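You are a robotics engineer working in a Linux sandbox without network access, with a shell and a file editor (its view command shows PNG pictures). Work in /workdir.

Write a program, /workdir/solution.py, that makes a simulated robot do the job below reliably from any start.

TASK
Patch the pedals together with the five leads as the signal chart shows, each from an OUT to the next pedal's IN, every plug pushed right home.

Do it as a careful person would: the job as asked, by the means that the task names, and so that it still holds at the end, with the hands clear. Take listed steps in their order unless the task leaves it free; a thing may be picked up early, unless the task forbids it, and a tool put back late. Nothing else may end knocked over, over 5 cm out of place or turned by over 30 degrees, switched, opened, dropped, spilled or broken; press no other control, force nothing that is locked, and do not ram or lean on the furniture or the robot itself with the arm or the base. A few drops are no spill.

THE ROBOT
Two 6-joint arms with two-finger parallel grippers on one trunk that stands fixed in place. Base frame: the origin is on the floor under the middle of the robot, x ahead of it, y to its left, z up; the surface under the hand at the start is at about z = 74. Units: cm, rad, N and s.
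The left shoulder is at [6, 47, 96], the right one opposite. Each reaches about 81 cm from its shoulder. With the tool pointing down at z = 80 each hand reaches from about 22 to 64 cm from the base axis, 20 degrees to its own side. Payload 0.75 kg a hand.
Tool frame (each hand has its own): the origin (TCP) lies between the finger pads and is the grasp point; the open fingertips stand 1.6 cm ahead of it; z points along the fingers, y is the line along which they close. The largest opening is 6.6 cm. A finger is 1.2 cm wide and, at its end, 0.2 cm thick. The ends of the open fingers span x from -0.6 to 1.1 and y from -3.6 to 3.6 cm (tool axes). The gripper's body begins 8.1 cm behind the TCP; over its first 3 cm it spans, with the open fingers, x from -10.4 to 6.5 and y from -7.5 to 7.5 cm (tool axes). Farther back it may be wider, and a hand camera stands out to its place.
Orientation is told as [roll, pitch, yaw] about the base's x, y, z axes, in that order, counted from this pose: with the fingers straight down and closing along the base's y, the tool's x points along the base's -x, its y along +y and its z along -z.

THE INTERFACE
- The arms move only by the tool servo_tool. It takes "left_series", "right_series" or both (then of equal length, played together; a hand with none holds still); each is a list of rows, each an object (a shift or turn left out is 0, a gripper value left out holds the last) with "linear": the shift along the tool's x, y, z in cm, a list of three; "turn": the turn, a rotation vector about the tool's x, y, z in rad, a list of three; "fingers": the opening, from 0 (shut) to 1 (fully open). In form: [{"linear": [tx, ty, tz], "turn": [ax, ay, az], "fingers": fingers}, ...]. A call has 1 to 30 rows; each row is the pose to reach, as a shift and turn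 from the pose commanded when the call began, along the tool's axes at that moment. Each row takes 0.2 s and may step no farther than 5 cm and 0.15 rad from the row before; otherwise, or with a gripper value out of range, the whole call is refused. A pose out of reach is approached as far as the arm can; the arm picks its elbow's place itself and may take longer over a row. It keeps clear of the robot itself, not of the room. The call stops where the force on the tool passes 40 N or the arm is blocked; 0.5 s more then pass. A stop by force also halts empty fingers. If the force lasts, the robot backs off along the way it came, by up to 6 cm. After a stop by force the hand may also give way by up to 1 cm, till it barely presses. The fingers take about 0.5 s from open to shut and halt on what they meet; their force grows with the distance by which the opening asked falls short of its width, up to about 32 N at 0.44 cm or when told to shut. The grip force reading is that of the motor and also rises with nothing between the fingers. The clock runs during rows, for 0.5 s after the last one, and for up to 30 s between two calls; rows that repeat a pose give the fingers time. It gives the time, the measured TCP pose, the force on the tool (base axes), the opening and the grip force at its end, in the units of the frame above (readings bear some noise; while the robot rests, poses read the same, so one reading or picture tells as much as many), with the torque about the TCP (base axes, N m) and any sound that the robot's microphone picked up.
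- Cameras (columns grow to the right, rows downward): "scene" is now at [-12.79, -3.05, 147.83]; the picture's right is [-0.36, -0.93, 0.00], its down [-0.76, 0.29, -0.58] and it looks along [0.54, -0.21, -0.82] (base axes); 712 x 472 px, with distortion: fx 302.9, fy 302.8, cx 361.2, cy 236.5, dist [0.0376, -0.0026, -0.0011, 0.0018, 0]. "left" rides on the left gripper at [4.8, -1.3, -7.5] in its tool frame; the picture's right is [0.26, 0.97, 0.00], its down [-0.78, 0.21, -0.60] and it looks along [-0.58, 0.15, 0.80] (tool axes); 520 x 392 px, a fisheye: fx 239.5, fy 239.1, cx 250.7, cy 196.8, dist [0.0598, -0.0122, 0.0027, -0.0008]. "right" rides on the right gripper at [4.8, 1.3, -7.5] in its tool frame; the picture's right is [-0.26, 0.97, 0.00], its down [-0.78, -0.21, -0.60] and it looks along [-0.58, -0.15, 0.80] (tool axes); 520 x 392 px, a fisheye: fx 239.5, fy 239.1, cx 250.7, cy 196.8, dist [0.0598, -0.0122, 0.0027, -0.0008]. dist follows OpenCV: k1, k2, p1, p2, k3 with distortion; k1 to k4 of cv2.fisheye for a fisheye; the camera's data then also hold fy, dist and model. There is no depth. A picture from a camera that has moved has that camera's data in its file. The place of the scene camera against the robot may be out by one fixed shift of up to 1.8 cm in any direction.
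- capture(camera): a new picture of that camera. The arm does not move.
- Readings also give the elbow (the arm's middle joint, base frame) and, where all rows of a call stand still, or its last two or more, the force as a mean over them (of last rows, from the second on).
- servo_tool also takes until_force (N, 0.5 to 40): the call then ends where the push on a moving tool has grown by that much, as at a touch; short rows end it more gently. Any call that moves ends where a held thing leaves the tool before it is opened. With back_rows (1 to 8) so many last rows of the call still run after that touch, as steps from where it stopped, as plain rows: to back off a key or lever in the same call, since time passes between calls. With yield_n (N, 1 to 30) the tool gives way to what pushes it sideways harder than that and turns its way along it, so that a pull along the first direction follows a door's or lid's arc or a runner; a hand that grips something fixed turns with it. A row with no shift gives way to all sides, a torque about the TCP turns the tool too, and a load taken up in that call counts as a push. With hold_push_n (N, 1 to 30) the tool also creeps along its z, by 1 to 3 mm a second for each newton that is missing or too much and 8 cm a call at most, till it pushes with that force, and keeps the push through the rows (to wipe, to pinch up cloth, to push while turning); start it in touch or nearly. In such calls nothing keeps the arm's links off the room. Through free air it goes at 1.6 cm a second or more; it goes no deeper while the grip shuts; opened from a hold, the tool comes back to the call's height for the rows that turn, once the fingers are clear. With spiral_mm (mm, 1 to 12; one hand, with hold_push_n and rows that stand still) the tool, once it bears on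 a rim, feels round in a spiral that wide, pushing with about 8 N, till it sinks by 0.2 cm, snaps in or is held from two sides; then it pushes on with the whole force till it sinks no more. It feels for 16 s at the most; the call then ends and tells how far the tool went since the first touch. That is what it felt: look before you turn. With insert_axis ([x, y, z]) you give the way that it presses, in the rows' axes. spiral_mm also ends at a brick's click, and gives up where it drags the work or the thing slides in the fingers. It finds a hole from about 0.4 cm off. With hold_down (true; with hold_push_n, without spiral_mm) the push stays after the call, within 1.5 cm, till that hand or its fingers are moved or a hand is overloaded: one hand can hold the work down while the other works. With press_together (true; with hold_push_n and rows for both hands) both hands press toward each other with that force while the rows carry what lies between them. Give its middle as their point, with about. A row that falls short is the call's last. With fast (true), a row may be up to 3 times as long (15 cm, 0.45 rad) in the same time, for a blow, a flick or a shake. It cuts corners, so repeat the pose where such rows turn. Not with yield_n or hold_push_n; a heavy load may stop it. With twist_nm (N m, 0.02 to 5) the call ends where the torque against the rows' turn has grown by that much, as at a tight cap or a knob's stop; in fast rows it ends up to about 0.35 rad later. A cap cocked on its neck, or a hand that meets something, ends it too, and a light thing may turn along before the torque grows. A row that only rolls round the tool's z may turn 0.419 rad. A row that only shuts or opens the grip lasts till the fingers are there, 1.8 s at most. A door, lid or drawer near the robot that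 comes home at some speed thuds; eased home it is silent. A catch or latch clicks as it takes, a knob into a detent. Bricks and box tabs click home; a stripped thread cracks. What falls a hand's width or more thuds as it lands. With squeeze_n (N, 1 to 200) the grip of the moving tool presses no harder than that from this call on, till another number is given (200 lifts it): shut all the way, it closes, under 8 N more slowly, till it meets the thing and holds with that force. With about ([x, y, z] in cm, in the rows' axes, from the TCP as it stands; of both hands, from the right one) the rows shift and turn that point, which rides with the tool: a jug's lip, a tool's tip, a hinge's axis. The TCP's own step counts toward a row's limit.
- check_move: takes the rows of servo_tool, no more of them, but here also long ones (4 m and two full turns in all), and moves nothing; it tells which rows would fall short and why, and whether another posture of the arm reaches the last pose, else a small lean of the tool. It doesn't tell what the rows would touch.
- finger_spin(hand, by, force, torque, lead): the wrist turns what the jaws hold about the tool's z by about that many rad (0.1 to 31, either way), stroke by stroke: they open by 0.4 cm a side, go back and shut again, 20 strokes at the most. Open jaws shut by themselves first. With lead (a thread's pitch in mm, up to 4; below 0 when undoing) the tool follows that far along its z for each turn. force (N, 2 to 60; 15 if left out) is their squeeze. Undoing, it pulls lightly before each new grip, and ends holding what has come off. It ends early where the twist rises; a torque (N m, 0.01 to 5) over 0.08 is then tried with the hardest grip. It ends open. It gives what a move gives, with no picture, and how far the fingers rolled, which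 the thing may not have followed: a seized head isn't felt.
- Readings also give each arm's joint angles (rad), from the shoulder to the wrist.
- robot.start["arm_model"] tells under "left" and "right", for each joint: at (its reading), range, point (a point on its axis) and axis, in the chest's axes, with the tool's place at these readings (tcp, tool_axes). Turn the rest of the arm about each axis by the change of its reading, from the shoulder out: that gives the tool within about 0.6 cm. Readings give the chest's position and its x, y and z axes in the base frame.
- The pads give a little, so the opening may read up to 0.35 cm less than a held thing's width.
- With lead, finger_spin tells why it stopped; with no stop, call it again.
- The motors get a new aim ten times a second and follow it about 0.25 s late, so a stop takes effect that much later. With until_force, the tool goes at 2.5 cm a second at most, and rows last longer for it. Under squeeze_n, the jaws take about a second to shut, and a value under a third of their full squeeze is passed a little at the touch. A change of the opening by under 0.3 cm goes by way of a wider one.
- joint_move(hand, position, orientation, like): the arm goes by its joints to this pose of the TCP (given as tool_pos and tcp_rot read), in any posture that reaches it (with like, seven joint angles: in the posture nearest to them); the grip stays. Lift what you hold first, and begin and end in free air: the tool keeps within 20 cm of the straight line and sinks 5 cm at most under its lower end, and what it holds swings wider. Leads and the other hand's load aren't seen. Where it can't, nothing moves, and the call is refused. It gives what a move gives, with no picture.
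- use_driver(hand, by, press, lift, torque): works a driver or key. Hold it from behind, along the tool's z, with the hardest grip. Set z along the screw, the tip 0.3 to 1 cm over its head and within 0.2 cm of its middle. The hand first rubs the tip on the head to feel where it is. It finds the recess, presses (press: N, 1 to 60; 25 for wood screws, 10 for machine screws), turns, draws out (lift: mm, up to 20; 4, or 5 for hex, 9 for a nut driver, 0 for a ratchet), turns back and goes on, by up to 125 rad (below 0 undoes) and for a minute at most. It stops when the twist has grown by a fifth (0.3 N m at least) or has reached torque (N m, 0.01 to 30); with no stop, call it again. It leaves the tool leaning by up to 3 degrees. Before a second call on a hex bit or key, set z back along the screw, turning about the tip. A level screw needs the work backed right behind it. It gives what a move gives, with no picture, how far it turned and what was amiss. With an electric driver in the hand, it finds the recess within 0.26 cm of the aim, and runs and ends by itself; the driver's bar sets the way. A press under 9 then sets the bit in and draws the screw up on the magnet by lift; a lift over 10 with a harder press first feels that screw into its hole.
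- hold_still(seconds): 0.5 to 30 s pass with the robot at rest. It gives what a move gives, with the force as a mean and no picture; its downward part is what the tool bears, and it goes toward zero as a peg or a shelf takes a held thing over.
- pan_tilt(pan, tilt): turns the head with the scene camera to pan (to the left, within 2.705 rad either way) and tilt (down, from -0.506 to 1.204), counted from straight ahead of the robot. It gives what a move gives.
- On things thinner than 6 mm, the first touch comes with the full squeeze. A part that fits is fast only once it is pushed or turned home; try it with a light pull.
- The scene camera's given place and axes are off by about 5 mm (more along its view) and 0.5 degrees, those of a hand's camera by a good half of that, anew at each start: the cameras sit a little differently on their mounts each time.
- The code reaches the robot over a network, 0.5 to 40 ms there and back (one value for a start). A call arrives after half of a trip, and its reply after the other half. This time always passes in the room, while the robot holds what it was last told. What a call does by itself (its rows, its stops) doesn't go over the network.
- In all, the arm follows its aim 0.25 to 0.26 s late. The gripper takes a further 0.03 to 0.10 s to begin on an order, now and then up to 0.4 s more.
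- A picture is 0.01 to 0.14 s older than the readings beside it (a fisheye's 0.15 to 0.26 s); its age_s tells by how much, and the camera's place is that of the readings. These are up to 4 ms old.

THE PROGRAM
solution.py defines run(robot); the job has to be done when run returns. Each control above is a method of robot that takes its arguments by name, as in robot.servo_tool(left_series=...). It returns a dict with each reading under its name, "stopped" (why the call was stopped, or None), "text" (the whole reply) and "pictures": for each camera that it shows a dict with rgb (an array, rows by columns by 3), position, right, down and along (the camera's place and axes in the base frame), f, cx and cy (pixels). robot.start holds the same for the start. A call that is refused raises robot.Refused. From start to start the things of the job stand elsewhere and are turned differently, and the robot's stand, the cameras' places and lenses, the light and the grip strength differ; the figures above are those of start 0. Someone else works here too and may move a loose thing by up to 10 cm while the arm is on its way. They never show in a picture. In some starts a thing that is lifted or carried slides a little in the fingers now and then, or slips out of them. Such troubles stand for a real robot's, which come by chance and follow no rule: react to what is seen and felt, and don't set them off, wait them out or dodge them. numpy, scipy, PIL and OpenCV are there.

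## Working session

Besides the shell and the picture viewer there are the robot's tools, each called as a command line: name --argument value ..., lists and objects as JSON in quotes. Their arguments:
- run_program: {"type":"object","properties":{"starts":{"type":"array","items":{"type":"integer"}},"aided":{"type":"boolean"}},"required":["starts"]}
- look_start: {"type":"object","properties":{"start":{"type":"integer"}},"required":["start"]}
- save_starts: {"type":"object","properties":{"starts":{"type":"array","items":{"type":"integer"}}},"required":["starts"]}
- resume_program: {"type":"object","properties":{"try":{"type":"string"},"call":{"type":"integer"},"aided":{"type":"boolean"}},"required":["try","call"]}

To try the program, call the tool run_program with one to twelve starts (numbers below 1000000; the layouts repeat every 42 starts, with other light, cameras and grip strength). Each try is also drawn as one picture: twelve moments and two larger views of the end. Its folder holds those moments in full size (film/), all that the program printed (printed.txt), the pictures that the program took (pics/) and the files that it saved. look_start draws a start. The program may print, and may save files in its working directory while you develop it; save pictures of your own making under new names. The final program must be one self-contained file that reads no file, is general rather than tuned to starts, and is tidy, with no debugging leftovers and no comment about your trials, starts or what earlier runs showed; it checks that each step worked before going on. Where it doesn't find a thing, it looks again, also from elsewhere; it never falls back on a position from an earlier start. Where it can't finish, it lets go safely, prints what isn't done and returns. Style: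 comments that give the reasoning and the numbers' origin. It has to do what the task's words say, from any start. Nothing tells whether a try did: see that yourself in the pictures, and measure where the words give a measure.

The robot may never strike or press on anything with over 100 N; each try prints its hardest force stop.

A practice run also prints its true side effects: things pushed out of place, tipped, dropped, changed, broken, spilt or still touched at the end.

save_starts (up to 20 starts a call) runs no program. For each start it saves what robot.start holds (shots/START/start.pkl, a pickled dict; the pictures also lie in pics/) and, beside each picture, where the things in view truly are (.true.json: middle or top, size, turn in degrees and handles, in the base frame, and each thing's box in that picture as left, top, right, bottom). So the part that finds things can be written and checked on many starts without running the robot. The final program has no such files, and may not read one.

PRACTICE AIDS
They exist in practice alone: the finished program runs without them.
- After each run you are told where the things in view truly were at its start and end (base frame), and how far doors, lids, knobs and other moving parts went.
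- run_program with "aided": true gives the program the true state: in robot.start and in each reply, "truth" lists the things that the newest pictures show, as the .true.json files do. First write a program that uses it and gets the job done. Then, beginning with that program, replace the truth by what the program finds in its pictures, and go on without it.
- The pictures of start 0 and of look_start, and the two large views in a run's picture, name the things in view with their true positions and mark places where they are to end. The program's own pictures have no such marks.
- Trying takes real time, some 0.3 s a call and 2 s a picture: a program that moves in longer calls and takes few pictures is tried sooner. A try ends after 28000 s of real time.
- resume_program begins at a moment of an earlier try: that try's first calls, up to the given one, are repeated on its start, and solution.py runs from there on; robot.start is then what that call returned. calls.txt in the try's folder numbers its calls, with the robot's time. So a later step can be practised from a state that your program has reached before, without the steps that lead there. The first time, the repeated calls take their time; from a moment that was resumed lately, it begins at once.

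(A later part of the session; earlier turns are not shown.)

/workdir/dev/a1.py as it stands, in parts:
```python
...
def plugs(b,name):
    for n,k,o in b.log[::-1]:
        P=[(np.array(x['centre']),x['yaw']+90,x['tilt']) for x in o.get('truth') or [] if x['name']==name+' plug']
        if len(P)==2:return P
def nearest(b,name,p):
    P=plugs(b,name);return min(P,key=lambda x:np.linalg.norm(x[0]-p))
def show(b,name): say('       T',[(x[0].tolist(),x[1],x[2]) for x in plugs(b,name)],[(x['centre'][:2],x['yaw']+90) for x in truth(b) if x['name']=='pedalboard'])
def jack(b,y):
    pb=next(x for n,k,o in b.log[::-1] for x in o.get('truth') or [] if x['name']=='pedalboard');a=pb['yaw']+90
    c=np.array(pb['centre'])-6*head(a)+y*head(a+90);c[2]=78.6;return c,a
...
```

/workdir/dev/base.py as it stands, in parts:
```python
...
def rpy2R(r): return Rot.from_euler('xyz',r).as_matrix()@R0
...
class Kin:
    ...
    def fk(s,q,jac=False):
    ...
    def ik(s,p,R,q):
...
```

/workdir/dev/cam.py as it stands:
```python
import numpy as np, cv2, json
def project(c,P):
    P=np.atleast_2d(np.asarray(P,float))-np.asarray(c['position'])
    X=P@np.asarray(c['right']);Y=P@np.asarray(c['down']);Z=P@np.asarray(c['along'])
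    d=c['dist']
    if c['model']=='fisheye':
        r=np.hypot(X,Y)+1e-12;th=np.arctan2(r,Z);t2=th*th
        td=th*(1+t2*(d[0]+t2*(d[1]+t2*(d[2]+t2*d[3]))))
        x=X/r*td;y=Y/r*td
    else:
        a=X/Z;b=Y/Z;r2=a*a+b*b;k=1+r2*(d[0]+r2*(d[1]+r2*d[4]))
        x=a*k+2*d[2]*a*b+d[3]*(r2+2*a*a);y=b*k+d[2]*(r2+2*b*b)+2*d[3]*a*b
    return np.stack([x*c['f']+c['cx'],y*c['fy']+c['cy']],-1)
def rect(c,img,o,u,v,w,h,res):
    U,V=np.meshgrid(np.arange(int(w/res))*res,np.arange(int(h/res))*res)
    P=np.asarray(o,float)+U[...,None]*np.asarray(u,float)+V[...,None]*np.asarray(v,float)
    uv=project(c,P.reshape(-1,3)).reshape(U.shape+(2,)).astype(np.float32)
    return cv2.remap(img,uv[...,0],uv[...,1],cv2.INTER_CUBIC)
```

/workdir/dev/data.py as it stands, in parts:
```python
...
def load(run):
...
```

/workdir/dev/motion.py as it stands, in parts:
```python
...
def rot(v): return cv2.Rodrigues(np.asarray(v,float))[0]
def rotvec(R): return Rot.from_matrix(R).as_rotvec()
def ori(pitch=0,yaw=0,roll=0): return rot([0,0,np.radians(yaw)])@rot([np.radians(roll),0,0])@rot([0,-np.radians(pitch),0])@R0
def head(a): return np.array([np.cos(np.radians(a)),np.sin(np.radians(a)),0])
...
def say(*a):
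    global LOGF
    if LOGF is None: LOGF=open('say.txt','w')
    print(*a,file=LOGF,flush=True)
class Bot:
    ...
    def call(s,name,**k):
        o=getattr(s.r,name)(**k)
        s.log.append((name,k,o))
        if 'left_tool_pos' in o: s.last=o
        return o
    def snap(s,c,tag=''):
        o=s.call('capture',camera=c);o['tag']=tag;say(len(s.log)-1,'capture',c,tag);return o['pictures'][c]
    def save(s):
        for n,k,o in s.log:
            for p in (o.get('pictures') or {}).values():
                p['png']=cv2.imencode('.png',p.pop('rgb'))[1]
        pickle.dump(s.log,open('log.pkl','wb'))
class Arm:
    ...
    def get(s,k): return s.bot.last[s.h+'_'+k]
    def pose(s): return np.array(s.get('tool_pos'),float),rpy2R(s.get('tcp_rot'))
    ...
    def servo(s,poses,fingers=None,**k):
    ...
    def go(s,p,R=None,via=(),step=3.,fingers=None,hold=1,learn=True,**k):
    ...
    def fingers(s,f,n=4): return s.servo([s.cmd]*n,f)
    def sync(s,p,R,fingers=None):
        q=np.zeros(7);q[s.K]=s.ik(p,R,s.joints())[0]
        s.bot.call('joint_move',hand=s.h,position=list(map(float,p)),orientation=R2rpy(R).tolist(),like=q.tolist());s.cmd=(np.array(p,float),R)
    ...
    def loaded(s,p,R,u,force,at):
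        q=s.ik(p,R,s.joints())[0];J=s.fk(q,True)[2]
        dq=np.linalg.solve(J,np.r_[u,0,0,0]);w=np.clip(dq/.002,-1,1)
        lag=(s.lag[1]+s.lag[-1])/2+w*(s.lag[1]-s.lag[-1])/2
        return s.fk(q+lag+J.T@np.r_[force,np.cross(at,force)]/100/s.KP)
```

```bash
cd /workdir; python3 - <<'E'
s=open('dev/a1.py').read()
i=s.index('def put')
s=s[:i]+'''def pick(b,A,name,near,pitch):
    h=A.h;c,a,_=nearest(b,name,near)
    g=c-1.5*head(a);g[2]=75.8;R=ori(pitch,a,0);p=A.pose()[0]
    A.go(g+6*UP,R,via=[(np.r_[g[:2],max(p[2],86)],R)],fingers=.5);b.snap(h,'hover '+name)
    A.go(g+2*UP,R,step=2);b.snap(h,'low '+name)
    for dz in (.7,.35,0,-.35,-.7,-1.05):
        A.go(g+dz*UP,R,step=.7,learn=False)
        if A.pose()[0][2]>g[2]+dz+.2:break
    p,Rm=A.pose();A.servo([A.loaded(p,Rm,-UP,0*UP,0*UP)]*2);say('  relaxed',A.get('force'),A.pose()[0])
    A.fingers(0);show(b,name);say('  grip',A.get('opening'),A.get('finger_force'),A.pose()[0],A.get('force'))
    return g,R
def glide(A,goal,n=3,hold=1):
    p0,Rc=A.cmd;rv=rotvec(goal[1]@Rc.T)
    return A.servo([(p0+(goal[0]-p0)*min(1,k/n),rot(rv*min(1,k/n))@Rc) for k in range(1,n+1+hold)])
def run(robot):
    b=Bot(robot);name='white';A=b.arm['right']
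    try:
        for X in b.arm.values(): X.sync([34,X.side*38,98],ori())
        b.call('pan_tilt',pan=0,tilt=.9);b.snap('scene')
        c=max(plugs(b,name),key=lambda x:x[0][1])[0]
        g,R=pick(b,A,name,c,20);J,ja=jack(b,-12);u=head(ja);v=head(ja+90)
        R1=ori(20,ja,0);c,a,_=nearest(b,name,c);loc=A.pose()[1].T@(c+3.5*head(a)-A.pose()[0])
        t=J-3.5*u-R1@loc;A.go(t,R1,via=[(g+6*UP,R),(t+2*UP,R1)],step=2)
        A.go(t+1.5*u,R1,step=.6);A.go(t+2.5*u,R1,step=.6,via=[(t+1.2*u,R1)]);b.snap('right')
        c,a,tl=nearest(b,name,J-5*u);p,R=A.pose();loc=R.T@(c+3.5*head(a)-p);R1=rot(UP*np.radians(ja-a))@R1
        def poke(off,R1):
            t=J+off-R1@loc
            A.go(t-.5*u,R1,via=[(A.pose()[0]-2*u,A.pose()[1]),(t-1.8*u,R1)],step=.6)
            c,a,tl=nearest(b,name,J-5*u);e0=c+3.5*head(a)-J
            glide(A,A.loaded(t+.7*u,R1,u,0*u,R1@loc),5)
            c,a,tl=nearest(b,name,J-5*u);e=c+3.5*head(a)-J
            say('POKE',off.round(2),'before',e0.round(2),'after',e.round(2),a-ja,tl,A.get('force'))
            return t
        for r in(.2,.35,.5):
            for d in(v,-v,UP,-UP):poke(r*d,R1)
        for dy,dp in((0,0),(3,0),(-3,0),(6,0),(-6,0),(0,4),(0,-4)):
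            J,ja=jack(b,-12)
            R2=rot(v*np.radians(dp))@rot(UP*np.radians(dy))@R1;t=poke(0*u,R2);at=R2@loc;F=1;depth=.5
            for i in range(16):
                o=glide(A,A.loaded(t+(depth+(.7 if depth<1.3 else .3))*u,R2,u,F*u,at))
                p,R=A.pose();e=p+R@loc-J;d=e@u;c,a,tl=nearest(b,name,J)
                say('PUSH',dy,dp,F,'depth %.2f %.2f'%(d,(c-jack(b,-12)[0])@u+3.5),a-ja,tl,'F',A.get('force'),'snap' in o['text'])
                if 'snap' in o['text'] or o['stopped']:break
                if d<depth+.25:
                    if F>=19:break
                    F+=3 if F>5 else 6
                depth=d
            for F in(3,6,9,12,15,18):
                o=glide(A,A.loaded(t+(d-.2)*u,R2,-u,-F*u,at));c,a,tl=nearest(b,name,J);dd=(c-jack(b,-12)[0])@u+3.5
                say('PULL',F,'%.2f'%dd,A.get('force'),o['text'].count('heard'))
                if dd<2:break
    finally: b.save()
'''
open('dev/a2.py','w').write(s)
E
cat dev/motion.py dev/a2.py > solution.py
```

```text
(no output)
```

run_program --starts '[0]' --aided true

```text
start 0: the program ran to its end; ended at 181 s after 115 calls; force stops 7, the hardest at 40 N; side effects: patch white a is still touched; picture: runs/013_start0/film.png
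truly, at the start (base frame, cm): red patch lead middle [23.9, 21.6, 74.3]; red plug middle [35.6, 24.2, 74.6], turned -91.0 degrees; red plug middle [35.8, 18.9, 74.6], turned -89.0 degrees; yellow patch lead middle [20.6, 17.3, 74.5]; yellow plug middle [32.0, 13.3, 74.7], turned -120.0 degrees; yellow plug middle [29.3, 9.2, 74.6], turned -122.0 degrees; blue patch lead middle [21.8, -3.4, 74.3]; blue plug middle [33.2, 0.5, 74.6], turned -83.0 degrees; blue plug middle [33.8, -4.6, 74.6], turned -83.0 degrees; white patch lead middle [24.0, -15.9, 74.3]; white plug middle [35.2, -11.5, 74.6], turned -81.0 degrees; white plug middle [36.0, -16.7, 74.6], turned -81.0 degrees; green patch lead middle [23.9, -31.3, 74.3]; green plug middle [32.7, -23.0, 74.6], turned -59.0 degrees; green plug middle [35.4, -27.5, 74.6], turned -59.0 degrees; pedalboard middle [48.4, -2.1, 78.5], turned -90.0 degrees
truly, at the end (base frame, cm): red patch lead middle [23.9, 21.6, 74.3]; red plug middle [35.6, 24.2, 74.6], turned -91.0 degrees; red plug middle [35.8, 18.9, 74.6], turned -89.0 degrees; yellow patch lead middle [20.6, 17.3, 74.5]; yellow plug middle [32.0, 13.3, 74.7], turned -120.0 degrees; yellow plug middle [29.3, 9.2, 74.6], turned -122.0 degrees; blue patch lead middle [21.8, -3.4, 74.3]; blue plug middle [33.2, 0.5, 74.6], turned -83.0 degrees; blue plug middle [33.8, -4.6, 74.6], turned -83.0 degrees; white patch lead middle [37.6, -17.2, 75.2]; white plug middle [50.1, -14.9, 78.3], turned -89.0 degrees; white plug middle [47.5, -24.7, 74.6], turned -111.0 degrees; green patch lead middle [23.9, -31.3, 74.3]; green plug middle [32.7, -23.0, 74.6], turned -59.0 degrees; green plug middle [35.4, -27.5, 74.6], turned -59.0 degrees; pedalboard middle [55.5, -1.9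, 78.5], turned -76.0 degrees
```

```bash
cd /workdir; grep -E "POKE|PUSH|PULL|grip|relax|stopped" runs/013_start0/say.txt | cut -c1-150
```

```text
  relaxed [-5.4, -8.2, 8.0] [ 33.65 -11.75  75.75]
  grip 1.14 32.6 [ 33.67 -11.77  75.71] [-4.5, -7.6, 5.9]
POKE [0.  0.2 0. ] before [-0.4   0.34  0.  ] after [ 0.   0.5 -0.2] 0.0 90 [-16.0, -12.6, 3.9]
POKE [-0.  -0.2 -0. ] before [-0.6 -0.1 -0.3] after [0.6 0.  0. ] 0.0 90 [-10.4, -12.8, 1.2]
POKE [0.  0.  0.2] before [-0.5  0.  -0.1] after [0.1 0.1 0.2] 0.0 90 [-17.5, -15.2, 0.7]
POKE [-0.  -0.  -0.2] before [-0.4  0.1 -0.2] after [0.5 0.  0. ] 0.0 91 [-11.7, -12.9, 1.4]
POKE [0.   0.35 0.  ] before [-0.5  0.5 -0.1] after [0.  0.7 0.3] 0.0 90 [-19.5, -13.8, 4.3]
POKE [-0.   -0.35 -0.  ] before [-0.5 -0.3 -0.2] after [ 0.1 -0.1  0.2] 0.0 90 [-14.8, -11.2, -1.1]
POKE [0.   0.   0.35] before [-0.4  0.1  0.4] after [0.  0.3 0.7] 0.0 90 [-18.8, -14.1, 3.7]
POKE [-0.   -0.   -0.35] before [-0.3  0.3  0.5] after [ 0.   0.4 -0.4] 0.0 90 [-19.1, -12.4, 6.7]
POKE [0.  0.5 0. ] before [-0.6  0.5 -0.4] after [0.  0.7 0. ] 0.0 90 [-18.3, -16.3, 3.8]
POKE [-0.  -0.5 -0. ] before [-0.6 -0.5 -0.4] after [ 0.  -0.3  0.1] 0.0 90 [-17.8, -11.9, 1.5]
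POKE [0.  0.  0.5] before [-0.5  0.1  0.4] after [0.  0.3 0.8] 0.0 90 [-18.4, -12.6, 1.5]
POKE [-0.  -0.  -0.5] before [-0.2  0.4  0.5] after [ 0.3  0.1 -0.4] 0.0 95 [-14.4, -14.1, 5.4]
POKE [0. 0. 0.] before [-0.7 -0.1 -0.4] after [0.1 0.1 0.1] 0.0 95 [-17.9, -14.5, 3.7]
PUSH 0 0 1 depth 0.14 0.10 -1.0 96 F [-24.5, -17.3, 4.1] False
PUSH 0 0 7 depth 0.17 0.10 -2.0 96 F [-22.5, -10.1, 1.9] False
PUSH 0 0 10 depth 0.30 0.20 -2.0 95 F [-18.8, -2.9, 0.0] False
PUSH 0 0 13 depth 1.80 1.60 0.0 88 F [-15.9, -11.3, -4.6] False
PUSH 0 0 13 depth 2.18 1.90 -1.0 87 F [-31.5, -17.9, 3.2] False
PUSH 0 0 13 depth 2.28 2.00 -1.0 88 F [-33.5, -20.1, 3.3] False
PUSH 0 0 16 depth 2.70 2.29 0.0 88 F [-28.0, -12.4, 0.3] False
PUSH 0 0 16 depth 3.64 2.38 0.0 87 F [-19.1, -11.6, -5.0] False
PUSH 0 0 16 depth 4.87 2.56 1.0 88 F [-24.0, -17.4, -3.9] False
PUSH 0 0 16 depth 6.10 2.53 2.0 89 F [-23.2, -15.4, -2.7] False
     | stopped in row 4 (right hand): the force on the tool passed its limit at 40 N (the readings are from after the stop); the commanded pose is now
PUSH 0 0 16 depth 6.90 2.61 3.0 89 F [2.9, 0.6, 1.3] False
PULL 3 2.51 [-1.9, -13.3, -7.1] 0
PULL 6 2.51 [10.0, -4.4, -4.8] 0
PULL 9 2.41 [9.1, -8.2, -6.6] 0
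PULL 12 2.51 [10.1, -11.0, -3.4] 0
PULL 15 2.41 [15.5, -6.3, -1.2] 0
PULL 18 2.53 [23.5, -0.1, -1.2] 0
POKE [0. 0. 0.] before [-0.97  0.36  0.3 ] after [-0.47  0.46  0.1 ] -2.0 93 [-28.9, -14.1, 5.3]
PUSH 3 0 1 depth 0.32 -0.09 -2.0 93 F [-30.2, -14.4, 2.3] False
PUSH 3 0 7 depth 0.86 0.11 -2.0 92 F [-27.3, -13.0, 3.9] False
PUSH 3 0 7 depth 1.45 0.09 -3.0 89 F [-26.3, -10.3, 5.3] False
PUSH 3 0 7 depth 1.75 -0.13 -2.0 89 F [-26.8, -10.9, 5.5] False
PUSH 3 0 7 depth 1.99 -0.03 -2.0 88 F [-30.2, -15.5, 5.8] False
PUSH 3 0 10 depth 2.64 -0.05 -3.0 86 F [-29.5, -14.2, 3.6] False
PUSH 3 0 10 depth 3.37 -0.07 -3.0 84 F [-30.8, -14.6, 3.4] False
PUSH 3 0 10 depth 4.14 0.00 -3.0 82 F [-32.6, -15.7, 3.6] False
     | stopped in row 4 (right hand): the force on the tool passed its limit at 40 N (the readings are from after the stop); the commanded pose is now
PUSH 3 0 10 depth 4.47 0.00 -3.0 83 F [1.8, 1.6, 0.4] False
PULL 3 -0.30 [7.1, 6.0, 1.3] 0
POKE [0. 0. 0.] before [ 0.1  -0.06  0.8 ] after [0.2  0.04 0.  ] -14.0 87 [-19.1, -14.2, 6.1]
PUSH -3 0 1 depth 1.06 0.70 -15.0 91 F [-15.8, -11.1, 5.4] False
PUSH -3 0 1 depth 1.26 0.90 -15.0 92 F [-24.0, -15.8, 5.9] False
PUSH -3 0 7 depth 1.35 1.00 -15.0 93 F [-27.0, -12.3, 6.1] False
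PUSH -3 0 10 depth 1.59 0.87 -14.0 93 F [-20.5, -6.3, 4.4] False
PUSH -3 0 13 depth 1.91 1.07 -14.0 92 F [-27.9, -11.7, 2.2] False
PUSH -3 0 13 depth 2.34 0.95 -13.0 91 F [-30.2, -15.1, 3.1] False
PUSH -3 0 13 depth 2.92 1.15 -12.0 90 F [-32.4, -16.9, 5.1] False
     | stopped in row 3 (right hand): the force on the tool passed its limit at 40 N (the readings are from after the stop); the commanded pose is now
PUSH -3 0 13 depth 3.21 1.02 -12.0 90 F [3.6, 2.8, 1.8] False
PULL 3 1.02 [12.3, 6.4, -4.4] 0
POKE [0. 0. 0.] before [-0.9  -0.04 -0.1 ] after [0.2  0.06 0.  ] -8.0 88 [-16.4, -12.5, 6.3]
PUSH 6 0 1 depth 1.03 0.82 -7.0 88 F [-18.9, -12.5, 4.9] False
PUSH 6 0 1 depth 1.13 0.82 -7.0 90 F [-24.3, -14.3, 7.0] False
PUSH 6 0 7 depth 1.27 1.02 -7.0 90 F [-28.8, -13.1, 7.7] False
PUSH 6 0 10 depth 1.55 1.32 -6.0 91 F [-29.2, -12.1, 3.5] False
PUSH 6 0 10 depth 1.63 1.42 -6.0 91 F [-18.8, -4.6, 2.6] False
PUSH 6 0 13 depth 1.77 1.52 -6.0 91 F [-23.4, -7.6, -1.8] False
PUSH 6 0 16 depth 2.16 1.72 -6.0 89 F [-34.8, -14.4, 0.6] False
     | stopped in row 2 (right hand): the force on the tool passed its limit at 40 N (the readings are from after the stop); the commanded pose is now
PUSH 6 0 16 depth 2.40 1.82 -4.0 90 F [-0.5, -0.6, 0.9] False
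PULL 3 1.82 [17.7, 11.1, -6.8] 0
POKE [0. 0. 0.] before [-0.69  0.09 -0.1 ] after [ 0.1  -0.17 -0.2 ] -20.0 88 [-15.8, -11.3, 3.7]
PUSH -6 0 1 depth 0.52 0.12 -21.0 87 F [-24.5, -15.9, 5.9] False
PUSH -6 0 7 depth 0.58 0.12 -21.0 87 F [-30.6, -16.4, 5.3] False
     | stopped in row 4 (right hand): the force on the tool passed its limit at 40 N (the readings are from after the stop); the commanded pose is now
PUSH -6 0 10 depth 0.60 0.12 -22.0 87 F [-3.7, -3.4, -0.1] False
PULL 3 -0.38 [14.9, 12.8, -6.3] 0
POKE [0. 0. 0.] before [-0.88 -0.1   0.1 ] after [ 0.42 -0.1   0.2 ] -14.0 85 [-15.3, -12.2, 2.1]
PUSH 0 4 1 depth 1.13 0.72 -14.0 85 F [-17.1, -11.0, 2.2] False
PUSH 0 4 1 depth 1.27 0.92 -14.0 84 F [-20.8, -11.6, 7.2] False
     | stopped in row 4 (right hand): the force on the tool passed its limit at 40 N (the readings are from after the stop); the commanded pose is now
PUSH 0 4 7 depth 1.38 1.02 -15.0 86 F [-1.1, -1.4, 1.4] False
PULL 3 0.92 [19.9, 12.7, -4.9] 0
POKE [0. 0. 0.] before [-0.88 -0.1  -0.2 ] after [ 0.32 -0.1  -0.3 ] -14.0 95 [-13.1, -11.7, 3.1]
PUSH 0 -4 1 depth 1.16 0.72 -14.0 95 F [-14.5, -11.2, 1.9] False
PUSH 0 -4 1 depth 1.35 0.92 -14.0 95 F [-22.8, -13.7, 7.0] False
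PUSH 0 -4 7 depth 1.42 1.02 -14.0 96 F [-17.4, -5.6, 4.8] False
PUSH 0 -4 10 depth 1.51 1.12 -14.0 96 F [-21.6, -6.3, 4.2] False
     | stopped in row 4 (right hand): the force on the tool passed its limit at 40 N (the readings are from after the stop); the commanded pose is now
PUSH 0 -4 13 depth 1.55 1.12 -14.0 96 F [-4.3, -4.2, 2.6] False
PULL 3 1.02 [16.2, 10.2, -6.0] 0
```

```bash
cd /workdir; cat > dev/lag3.py <<'E'
import sys;sys.path.insert(0,'dev')
from base import *
import glob
np.set_printoptions(linewidth=200,suppress=True,precision=1)
def series(f):
    L=pickle.load(open(f'{f}/log.pkl','rb'));st=L[0][2];D=[]
    for h in('left','right'):
        K=Kin(st,h);cmd=None;qp=None
        for i,(n,k,o) in enumerate(L):
            if n=='joint_move' and k['hand']==h: cmd=(np.array(k['position']),rpy2R(k['orientation']));rows=None
            elif n=='servo_tool' and h+'_series' in k and cmd is not None:
                rows=[(cmd[0]+cmd[1]@np.array(r['linear']),cmd[1]@Rot.from_rotvec(r['turn']).as_matrix()) for r in k[h+'_series']];prev=cmd;cmd=rows[-1]
            else: continue
            q=np.array(o[h+'_joint angles'])[K.k];pm,Rm=np.array(o[h+'_tool_pos']),rpy2R(o[h+'_tcp_rot'])
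            qm,_=K.ik(pm,Rm,q)
            if o['stopped']: cmd=(pm,Rm);qp=qm;continue
            if rows:
                Q=[];qq=qm
                for r in ([prev]+rows)[::-1]: qq=K.ik(*r,qq)[0];Q.append(qq)
                Q=np.array(Q[::-1]);p,R,J=K.fk(qm,True)
                D.append(dict(f=f,h=h,i=i,Q=Q,q0=qp,q=qm,qr=q,p=pm,J=J,F=np.array(o[h+'_force']),op=o[h+'_opening']))
            qp=qm
    return D
if __name__=='__main__':
    D=sum([series(f) for f in sys.argv[1:]],[])
    free=[d for d in D if d['p'][2]>77.5 and (d['op']>2 or len(d['Q'])>5)]
    print(len(free))
    for j in range(6):
        for s in(1,-1):
            X=[]
            for d in free:
                Q=d['Q'][:,j];k=len(Q)-1
                while k>0 and (Q[k]-Q[k-1])*s>=-1e-5:k-=1
                run=(Q[-1]-Q[k])*s
                if run>(.03,.06,.04,.04,.04,.04)[j] and abs(d['q'][j]-d['q0'][j])>.003:
                    dq=np.diff(Q);v=np.abs(dq[np.abs(dq)>1e-6][-1])
                    X.append(((Q[-1]-d['q'][j])*1e3,d['J'][2,j],v*1e3,d['h']=='left','35' in d['f']))
            X=np.array(X,float);A=np.c_[X[:,1:],np.ones(len(X))];x=np.linalg.lstsq(A,X[:,0],rcond=None)[0]
            print(j,s,len(X),'mean %.1f sd %.1f'%(X[:,0].mean(),X[:,0].std()),'lever,speed,left,35,1',x.round(2).tolist(),'res %.1f'%(A@x-X[:,0]).std())
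E
python3 dev/lag3.py runs/012_start0 runs/012_start35; grep -E "^[0-9]+ right" runs/013_start0/say.txt | cut -c1-200 | sed -n 8,24p
```

```text
129
0 1 20 mean 4.2 sd 4.5 lever,speed,left,35,1 [0.0, 0.03, -0.44, 3.06, 2.19] res 4.3
0 -1 33 mean -1.1 sd 6.0 lever,speed,left,35,1 [0.0, 0.08, 0.73, 5.01, -6.58] res 5.4
1 1 54 mean 0.8 sd 19.3 lever,speed,left,35,1 [0.89, -0.07, 23.47, -6.39, 36.53] res 12.7
1 -1 28 mean -35.1 sd 19.5 lever,speed,left,35,1 [0.76, 0.07, 21.8, -12.65, -8.25] res 8.7
2 1 36 mean 2.0 sd 4.6 lever,speed,left,35,1 [0.29, -0.05, -3.98, 3.2, 11.18] res 3.8
2 -1 42 mean -9.7 sd 6.6 lever,speed,left,35,1 [0.46, 1.12, -6.31, 4.25, -11.78] res 3.8
3 1 35 mean -5.6 sd 11.2 lever,speed,left,35,1 [-0.21, 0.07, 2.84, -6.32, -4.93] res 10.6
3 -1 41 mean -9.0 sd 10.8 lever,speed,left,35,1 [-0.78, 0.05, -0.71, -9.39, -8.05] res 9.5
4 1 32 mean 1.1 sd 9.1 lever,speed,left,35,1 [-0.48, 0.01, 3.99, -2.39, -1.88] res 8.8
4 -1 54 mean -3.5 sd 6.6 lever,speed,left,35,1 [0.39, 0.0, 2.26, 5.71, -6.75] res 5.9
5 1 46 mean 3.6 sd 11.7 lever,speed,left,35,1 [752.14, -0.09, 4.28, 12.45, -0.7] res 9.9
5 -1 45 mean -0.7 sd 10.1 lever,speed,left,35,1 [-2558.9, 0.02, -5.66, -0.33, -1.48] res 9.6
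16 right to [ 35.3 -14.6  79.6] err [-0.2  -0.19 -0.19] rot [-0.2  0.1 -0.3] dq [ 2.  0.  8. -4. -2. 11.] lag [ -5.  -5. -14.   7.   5. -14.] F [-9.8, -12.2, 2.3] op 1.14
17 right to [ 36.3 -14.6  79.6] err [-0.05 -0.25 -0.07] rot [-0.3  0.2  0.2] dq [-3. -2.  6.  1. -1. -7.] lag [ -2.  -3. -20.   6.   5.  -7.] F [-9.0, -9.7, 3.7] op 1.14
19 right to [ 36.8 -14.4  79.7] err [0.06 0.11 0.07] rot [ 0.2 -0.1 -0.2] dq [ 1.  1. -4. -1.  1.  5.] lag [ -3.  -4. -16.   6.   2. -12.] F [-8.7, -10.0, 3.5] op 1.14
21 right to [ 36.8 -14.8  79.7] err [-0.1  -0.03 -0.3 ] rot [-0.1  0.4  0.1] dq [-1.  6. -0.  7. -3. -8.] lag [ -3. -10. -16.  -1.   3.  -4.] F [-8.1, -9.9, 1.1] op 1.14
23 right to [ 36.8 -14.6  79.9] err [-0.   -0.06 -0.32] rot [-0.1  0.3 -0. ] dq [-2.  8. -1.  3. -3. -3.] lag [ -1. -18. -15.  -4.   4.  -1.] F [-7.1, -8.4, -2.0] op 1.14
25 right to [ 36.8 -14.6  79.5] err [0.05 0.07 0.02] rot [ 0.  -0.3  0.2] dq [ 2.  1. -1. -8. -2.  5.] lag [ -2. -18. -15.   4.   5.  -6.] F [-7.1, -8.9, -3.3] op 1.14
27 right to [ 36.8 -14.2  79.7] err [-0.02  0.04 -0.1 ] rot [-0.   0.1  0.2] dq [-0.  3. -1.  3. -2. -6.] lag [ -2. -21. -14.   1.   5.  -0.] F [-6.0, -7.3, -2.6] op 1.14
29 right to [ 36.8 -14.9  79.7] err [-0.02  0.   -0.16] rot [-0.2  0.1  0. ] dq [ 1.  5. -2. -0.  2. -0.] lag [ -3. -26. -11.   1.   1.   0.] F [-5.8, -6.9, -4.0] op 1.14
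31 right to [ 36.8 -14.6  80. ] err [ 0.05 -0.02  0.05] rot [ 0.2 -0.1 -0.3] dq [-1. -1.  1. -2. -1.  8.] lag [ -4. -25. -12.   3.   0.  -8.] F [-5.5, -6.9, -3.0] op 1.14
33 right to [ 36.8 -14.6  79.3] err [0.14 0.2  0.81] rot [ 0.9 -0.5  0. ] dq [ -1. -19.   2.   4.  -1.  -5.] lag [ -3.  -6. -14.  -1.  -1.  -3.] F [-8.3, -10.9, 2.4] op 1.14
35 right to [ 36.8 -14.1  79.7] err [-0.06 -0.03 -0.39] rot [0.1 0.3 0. ] dq [ -2.   8.   2.   3. -10.  -2.] lag [ -2. -13. -16.  -4.   7.  -1.] F [-7.7, -8.8, -0.7] op 1.14
37 right to [ 36.8 -15.1  79.7] err [-0.08 -0.09 -0.38] rot [-0.4 -0.   0.1] dq [  2.   9.   2. -11.  -3.   9.] lag [ -4. -22. -18.   6.   8. -10.] F [-4.7, -5.8, -3.4] op 1.14
39 right to [ 36.8 -14.6  80.2] err [ 0.02  0.03 -0.07] rot [-0.1  0.2 -0. ] dq [-1.  4. -5.  7.  4. -6.] lag [ -3. -26. -13.  -0.   2.  -4.] F [-4.8, -7.0, -4.5] op 1.14
41 right to [ 36.8 -14.6  79.2] err [0.26 0.34 0.97] rot [ 0.9 -0.9  0.1] dq [  1. -20.  -2.  -4.   1.   3.] lag [ -4.  -6. -10.   4.  -1.  -7.] F [-8.4, -11.4, 3.2] op 1.14
43 right to [ 36.8 -14.6  79.7] err [-0.15 -0.18 -0.52] rot [-0.2  0.5  0.2] dq [-2.  9.  6.  5. -9. -7.] lag [ -2. -12. -16.  -1.   6.  -0.] F [-7.4, -9.5, -0.4] op 1.14
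62 right to [ 40.7 -15.4  79.7] err [-0.46  0.37  0.44] rot [ 0.3 -0.1 -0.6] dq [ 14. -12.   3.  -2.   9.  25.] lag [-16.  -1. -19.   1.  -3. -25.] F [-14.1, -10.1, -2.5] op 1.15
74 right to [ 44.9 -15.2  79.7] err [ 0.86 -0.01  1.05] rot [ 0.7 -1.2  0.9] dq [-13. -16.  -8.   1.  -7. -28.] lag [ -3.  15. -12.   0.   4.   3.] F [-13.0, -11.3, 2.4] op 1.15
```

```bash
cd /workdir; python3 - <<'E'
import pickle
for f in('012_start0','012_start35'):
  L=pickle.load(open(f'runs/{f}/log.pkl','rb'))
  for n,k,o in L[1:4]:
    print(n,{a:b for a,b in k.items() if a!='like'},[l for l in o['text'].split('\n') if 'pos:' in l or 'rot:' in l or ':' not in l or 'stop' in l][:7],o['stopped'])
print(L[1][2]['text'])
E
```

```text
joint_move {'hand': 'left', 'position': [34.0, 38.0, 98.0], 'orientation': [0.0, 0.0, 0.0]} ['left_tool_pos: [34.03, 37.79, 97.32]', 'left_tcp_rot: [0.008, 0.025, -0.003]', 'right_tool_pos: [33.25, -12.26, 99.03]', 'right_tcp_rot: [-0.012, 0.007, 0.002]'] None
joint_move {'hand': 'right', 'position': [34.0, -38.0, 98.0], 'orientation': [0.0, 0.0, 0.0]} ['left_tool_pos: [34.01, 37.92, 97.29]', 'left_tcp_rot: [0.009, 0.025, 0.0]', 'right_tool_pos: [34.05, -37.87, 97.28]', 'right_tcp_rot: [-0.009, 0.026, 0.002]'] None
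pan_tilt {'pan': 0, 'tilt': 0.9} ['left_tool_pos: [33.99, 37.93, 97.28]', 'left_tcp_rot: [0.009, 0.025, 0.0]', 'right_tool_pos: [34.01, -37.93, 97.27]', 'right_tcp_rot: [-0.009, 0.026, 0.0]'] None
joint_move {'hand': 'left', 'position': [34.0, 38.0, 98.0], 'orientation': [0.0, 0.0, 0.0]} ['left_tool_pos: [33.98, 37.82, 97.22]', 'left_tcp_rot: [0.007, 0.03, 0.0]', 'right_tool_pos: [33.93, -10.11, 103.22]', 'right_tcp_rot: [-0.011, 0.007, 0.0]'] None
joint_move {'hand': 'right', 'position': [34.0, -38.0, 98.0], 'orientation': [0.0, 0.0, 0.0]} ['left_tool_pos: [33.95, 37.93, 97.17]', 'left_tcp_rot: [0.007, 0.03, 0.0]', 'right_tool_pos: [34.02, -37.84, 97.28]', 'right_tcp_rot: [-0.011, 0.03, -0.002]'] None
pan_tilt {'pan': 0, 'tilt': 0.9} ['left_tool_pos: [33.94, 37.94, 97.17]', 'left_tcp_rot: [0.007, 0.03, 0.0]', 'right_tool_pos: [33.93, -37.93, 97.25]', 'right_tcp_rot: [-0.011, 0.03, -0.002]'] None
time: 1.6
left_tool_pos: [33.98, 37.82, 97.22]
left_tcp_rot: [0.007, 0.03, 0.0]
left_force: [12.4, -5.2, 2.1]
left_moment: [0.02, 0.22, 0.04]
left_opening: 6.58
left_finger_force: 0.0
left_joint angles: [0.314, -0.145, 0.0, 2.033, 0.002, 1.285, 0.312]
left_elbow: [7.2, 46.69, 126.38]
right_tool_pos: [33.93, -10.11, 103.22]
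right_tcp_rot: [-0.011, 0.007, 0.0]
right_force: [1.0, 1.4, 2.1]
right_moment: [-0.05, 0.15, 0.0]
right_opening: 6.61
right_finger_force: 0.0
right_joint angles: [0.923, 0.375, 0.0, 1.147, 0.0, 1.632, 0.922]
right_elbow: [16.0, -33.79, 121.77]
chest position: [0.0, -0.01, 95.99]
chest axes: [[1.0, 0.0, 0.0], [0.0, 1.0, 0.0], [0.0, 0.0, 1.0]]
head pan, tilt: [0.077, 0.888]
```

```bash
cd /workdir; sed -i "s/cmd=(np.array(k\['position'\]),rpy2R(k\['orientation'\]));rows=None/cmd=(np.array(o[h+'_tool_pos']),rpy2R(o[h+'_tcp_rot']));rows=None/" dev/lag3.py; python3 dev/lag3.py runs/012_start0 runs/012_start35
```

```text
129
0 1 20 mean 4.8 sd 4.6 lever,speed,left,35,1 [0.0, -0.0, -0.38, 2.82, 3.64] res 4.3
0 -1 26 mean -0.7 sd 6.8 lever,speed,left,35,1 [0.0, 0.11, 0.57, 6.9, -8.39] res 5.7
1 1 54 mean 12.1 sd 8.5 lever,speed,left,35,1 [0.12, 0.11, 12.51, -2.95, 7.71] res 5.3
1 -1 28 mean -25.0 sd 11.7 lever,speed,left,35,1 [0.58, 0.11, 4.88, -4.12, -3.23] res 6.3
2 1 36 mean -0.7 sd 5.1 lever,speed,left,35,1 [0.64, -0.05, -1.22, 2.41, 16.87] res 4.7
2 -1 42 mean -12.3 sd 6.4 lever,speed,left,35,1 [0.96, 1.3, -3.53, 3.66, -3.2] res 4.1
3 1 35 mean 5.0 sd 14.7 lever,speed,left,35,1 [1.48, 0.11, -11.31, 3.34, 9.99] res 13.1
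3 -1 40 mean 4.0 sd 17.1 lever,speed,left,35,1 [-1.2, 0.2, -16.31, 2.83, -1.71] res 14.7
4 1 32 mean 3.2 sd 10.2 lever,speed,left,35,1 [-0.77, 0.02, 0.94, -0.75, -0.28] res 9.9
4 -1 54 mean -2.0 sd 7.6 lever,speed,left,35,1 [0.14, 0.0, 0.91, 7.67, -6.23] res 6.6
5 1 45 mean -4.9 sd 15.0 lever,speed,left,35,1 [7879.43, -0.21, 27.77, 20.13, -12.51] res 11.1
5 -1 44 mean -6.1 sd 10.5 lever,speed,left,35,1 [2370.82, 0.02, 10.86, 2.95, -10.93] res 9.6
```

```bash
cd /workdir; cat > dev/col.py <<'E'
import sys;sys.path.insert(0,'dev')
from cam import *;import pickle,json,glob,cv2
np.set_printoptions(linewidth=200,suppress=True,precision=2)
S={}
W=np.full((900,1500,3),255,np.uint8)
COL=dict(red=(0,0,255),yellow=(0,200,220),blue=(255,0,0),white=(120,120,120),green=(0,160,0))
tabs=[]
for s in range(44):
    st=pickle.load(open(f'shots/{s}/start.pkl','rb'))
    for ci,c in enumerate(('scene','left','right')):
        p=st['pictures'][c];T=json.load(open(glob.glob(f'shots/{s}/pics/*{c}.true.json')[0]))['things']
        img=p['rgb'].astype(float)
        t=rect(p,img.astype(np.float32),[42,25,74],[0,-1,0],[-1,0,0],50,16,.5).reshape(-1,3) if c=='scene' else img[10:110,150:370].reshape(-1,3)
        t=t[(t[:,0]>t[:,2]*1.1)];tab=np.median(t,0);tabs.append((s,c,tab))
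        for x in T:
            if not x['name'].endswith('plug'):continue
            a=np.radians(x['yaw']+90);u=np.array([np.cos(a),np.sin(a),0]);C=np.array(x['centre']);b=x['box']
            if min(b[:2])<3 or (c!='scene' and b[3]>135):continue
            e=project(p,[C-3.5*u,C+3.5*u,C-1.8*u]);q=e[2]+np.array([b[0]+b[2],b[1]+b[3]])/2-(e[0]+e[1])/2
            i,j=int(round(q[1])),int(round(q[0]));v=img[i-1:i+2,j-1:j+2].reshape(-1,3).mean(0)
            d=np.log(v+6)-np.log(tab+6);f=np.array([d[0]-d[1],d[2]-d[1],d.mean()]);n=x['name'].split()[0]
            S.setdefault((n,c=='scene'),[]).append(f)
            cv2.circle(W,(int(300+f[0]*200+750*(c!='scene')),int(450-f[1]*200)),2,COL[n],-1)
for x0 in(300,1050): cv2.line(W,(x0,0),(x0,900),(0,0,0));
cv2.line(W,(0,450),(1500,450),(0,0,0));cv2.imwrite('tmp/a.png',W[100:800])
for k in sorted(S): X=np.array(S[k]);print(k,len(X),np.median(X,0),np.percentile(X,10,0),np.percentile(X,90,0))
for c in('scene','left'):
    X=np.array([t for s,cc,t in tabs if cc==c]);f=np.c_[np.log(X[:,0]/X[:,1]),np.log(X[:,2]/X[:,1]),X[:,1]];print(c,np.percentile(f,[0,10,50,90,100],0))
E
python3 dev/col.py
```

```text
Traceback (most recent call last):
  File "/workdir/dev/col.py", line 17, in <module>
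    a=np.radians(x['yaw']+90);u=np.array([np.cos(a),np.sin(a),0]);C=np.array(x['centre']);b=x['box']
                                                                                            ~^^^^^^^
KeyError: 'box'
```

View /workdir/tmp/a.png

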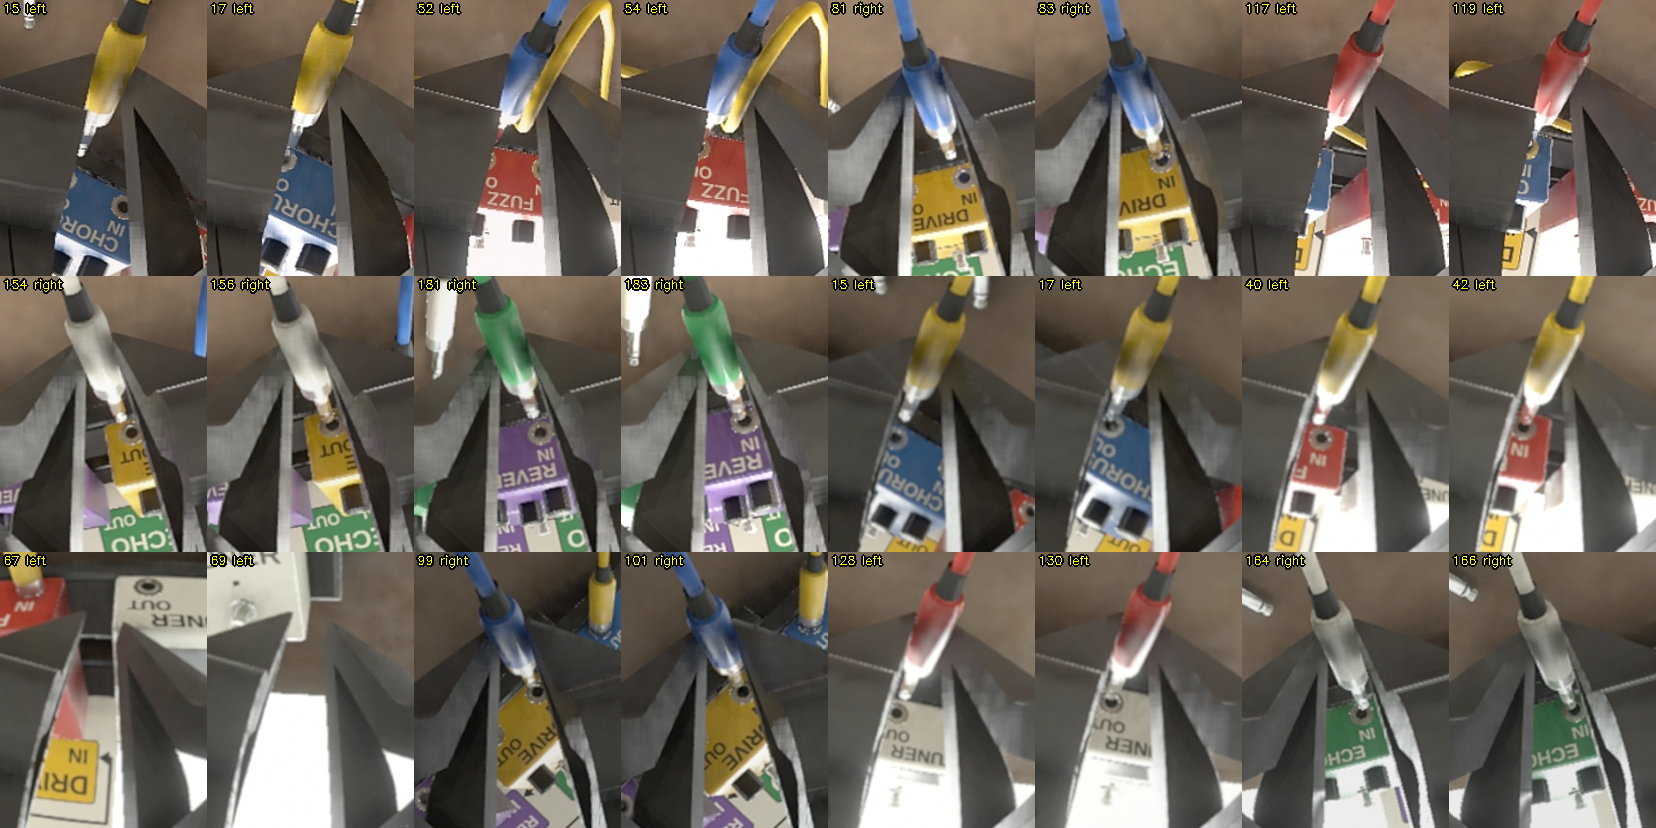

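```bash
cd /workdir && ls && ls dev runs | head -120 && wc -l dev/*.py
```

```text
dev
pics
runs
shots
solution.py
start0
tmp
dev:
a.py
a1.py
a2.py
base.py
cal.py
cal2.py
cam.py
col.py
data.py
e0.py
e1.py
lag.py
lag2.py
lag3.py
mont.py
motion.py
ov.py

runs:
002_start1
005_start0
006_start0
007_start0
007_start13
007_start35
007_start8
008_start0
009_start0
009_start42
009_start84
010_start84
011_start0
011_start35
012_start0
012_start35
013_start0
   16 dev/a.py
   83 dev/a1.py
   79 dev/a2.py
   70 dev/base.py
   79 dev/cal.py
   27 dev/cal2.py
   18 dev/cam.py
   28 dev/col.py
   12 dev/data.py
   15 dev/e0.py
   14 dev/e1.py
   29 dev/lag.py
   47 dev/lag2.py
   39 dev/lag3.py
   17 dev/mont.py
  114 dev/motion.py
    8 dev/ov.py
  695 total
```

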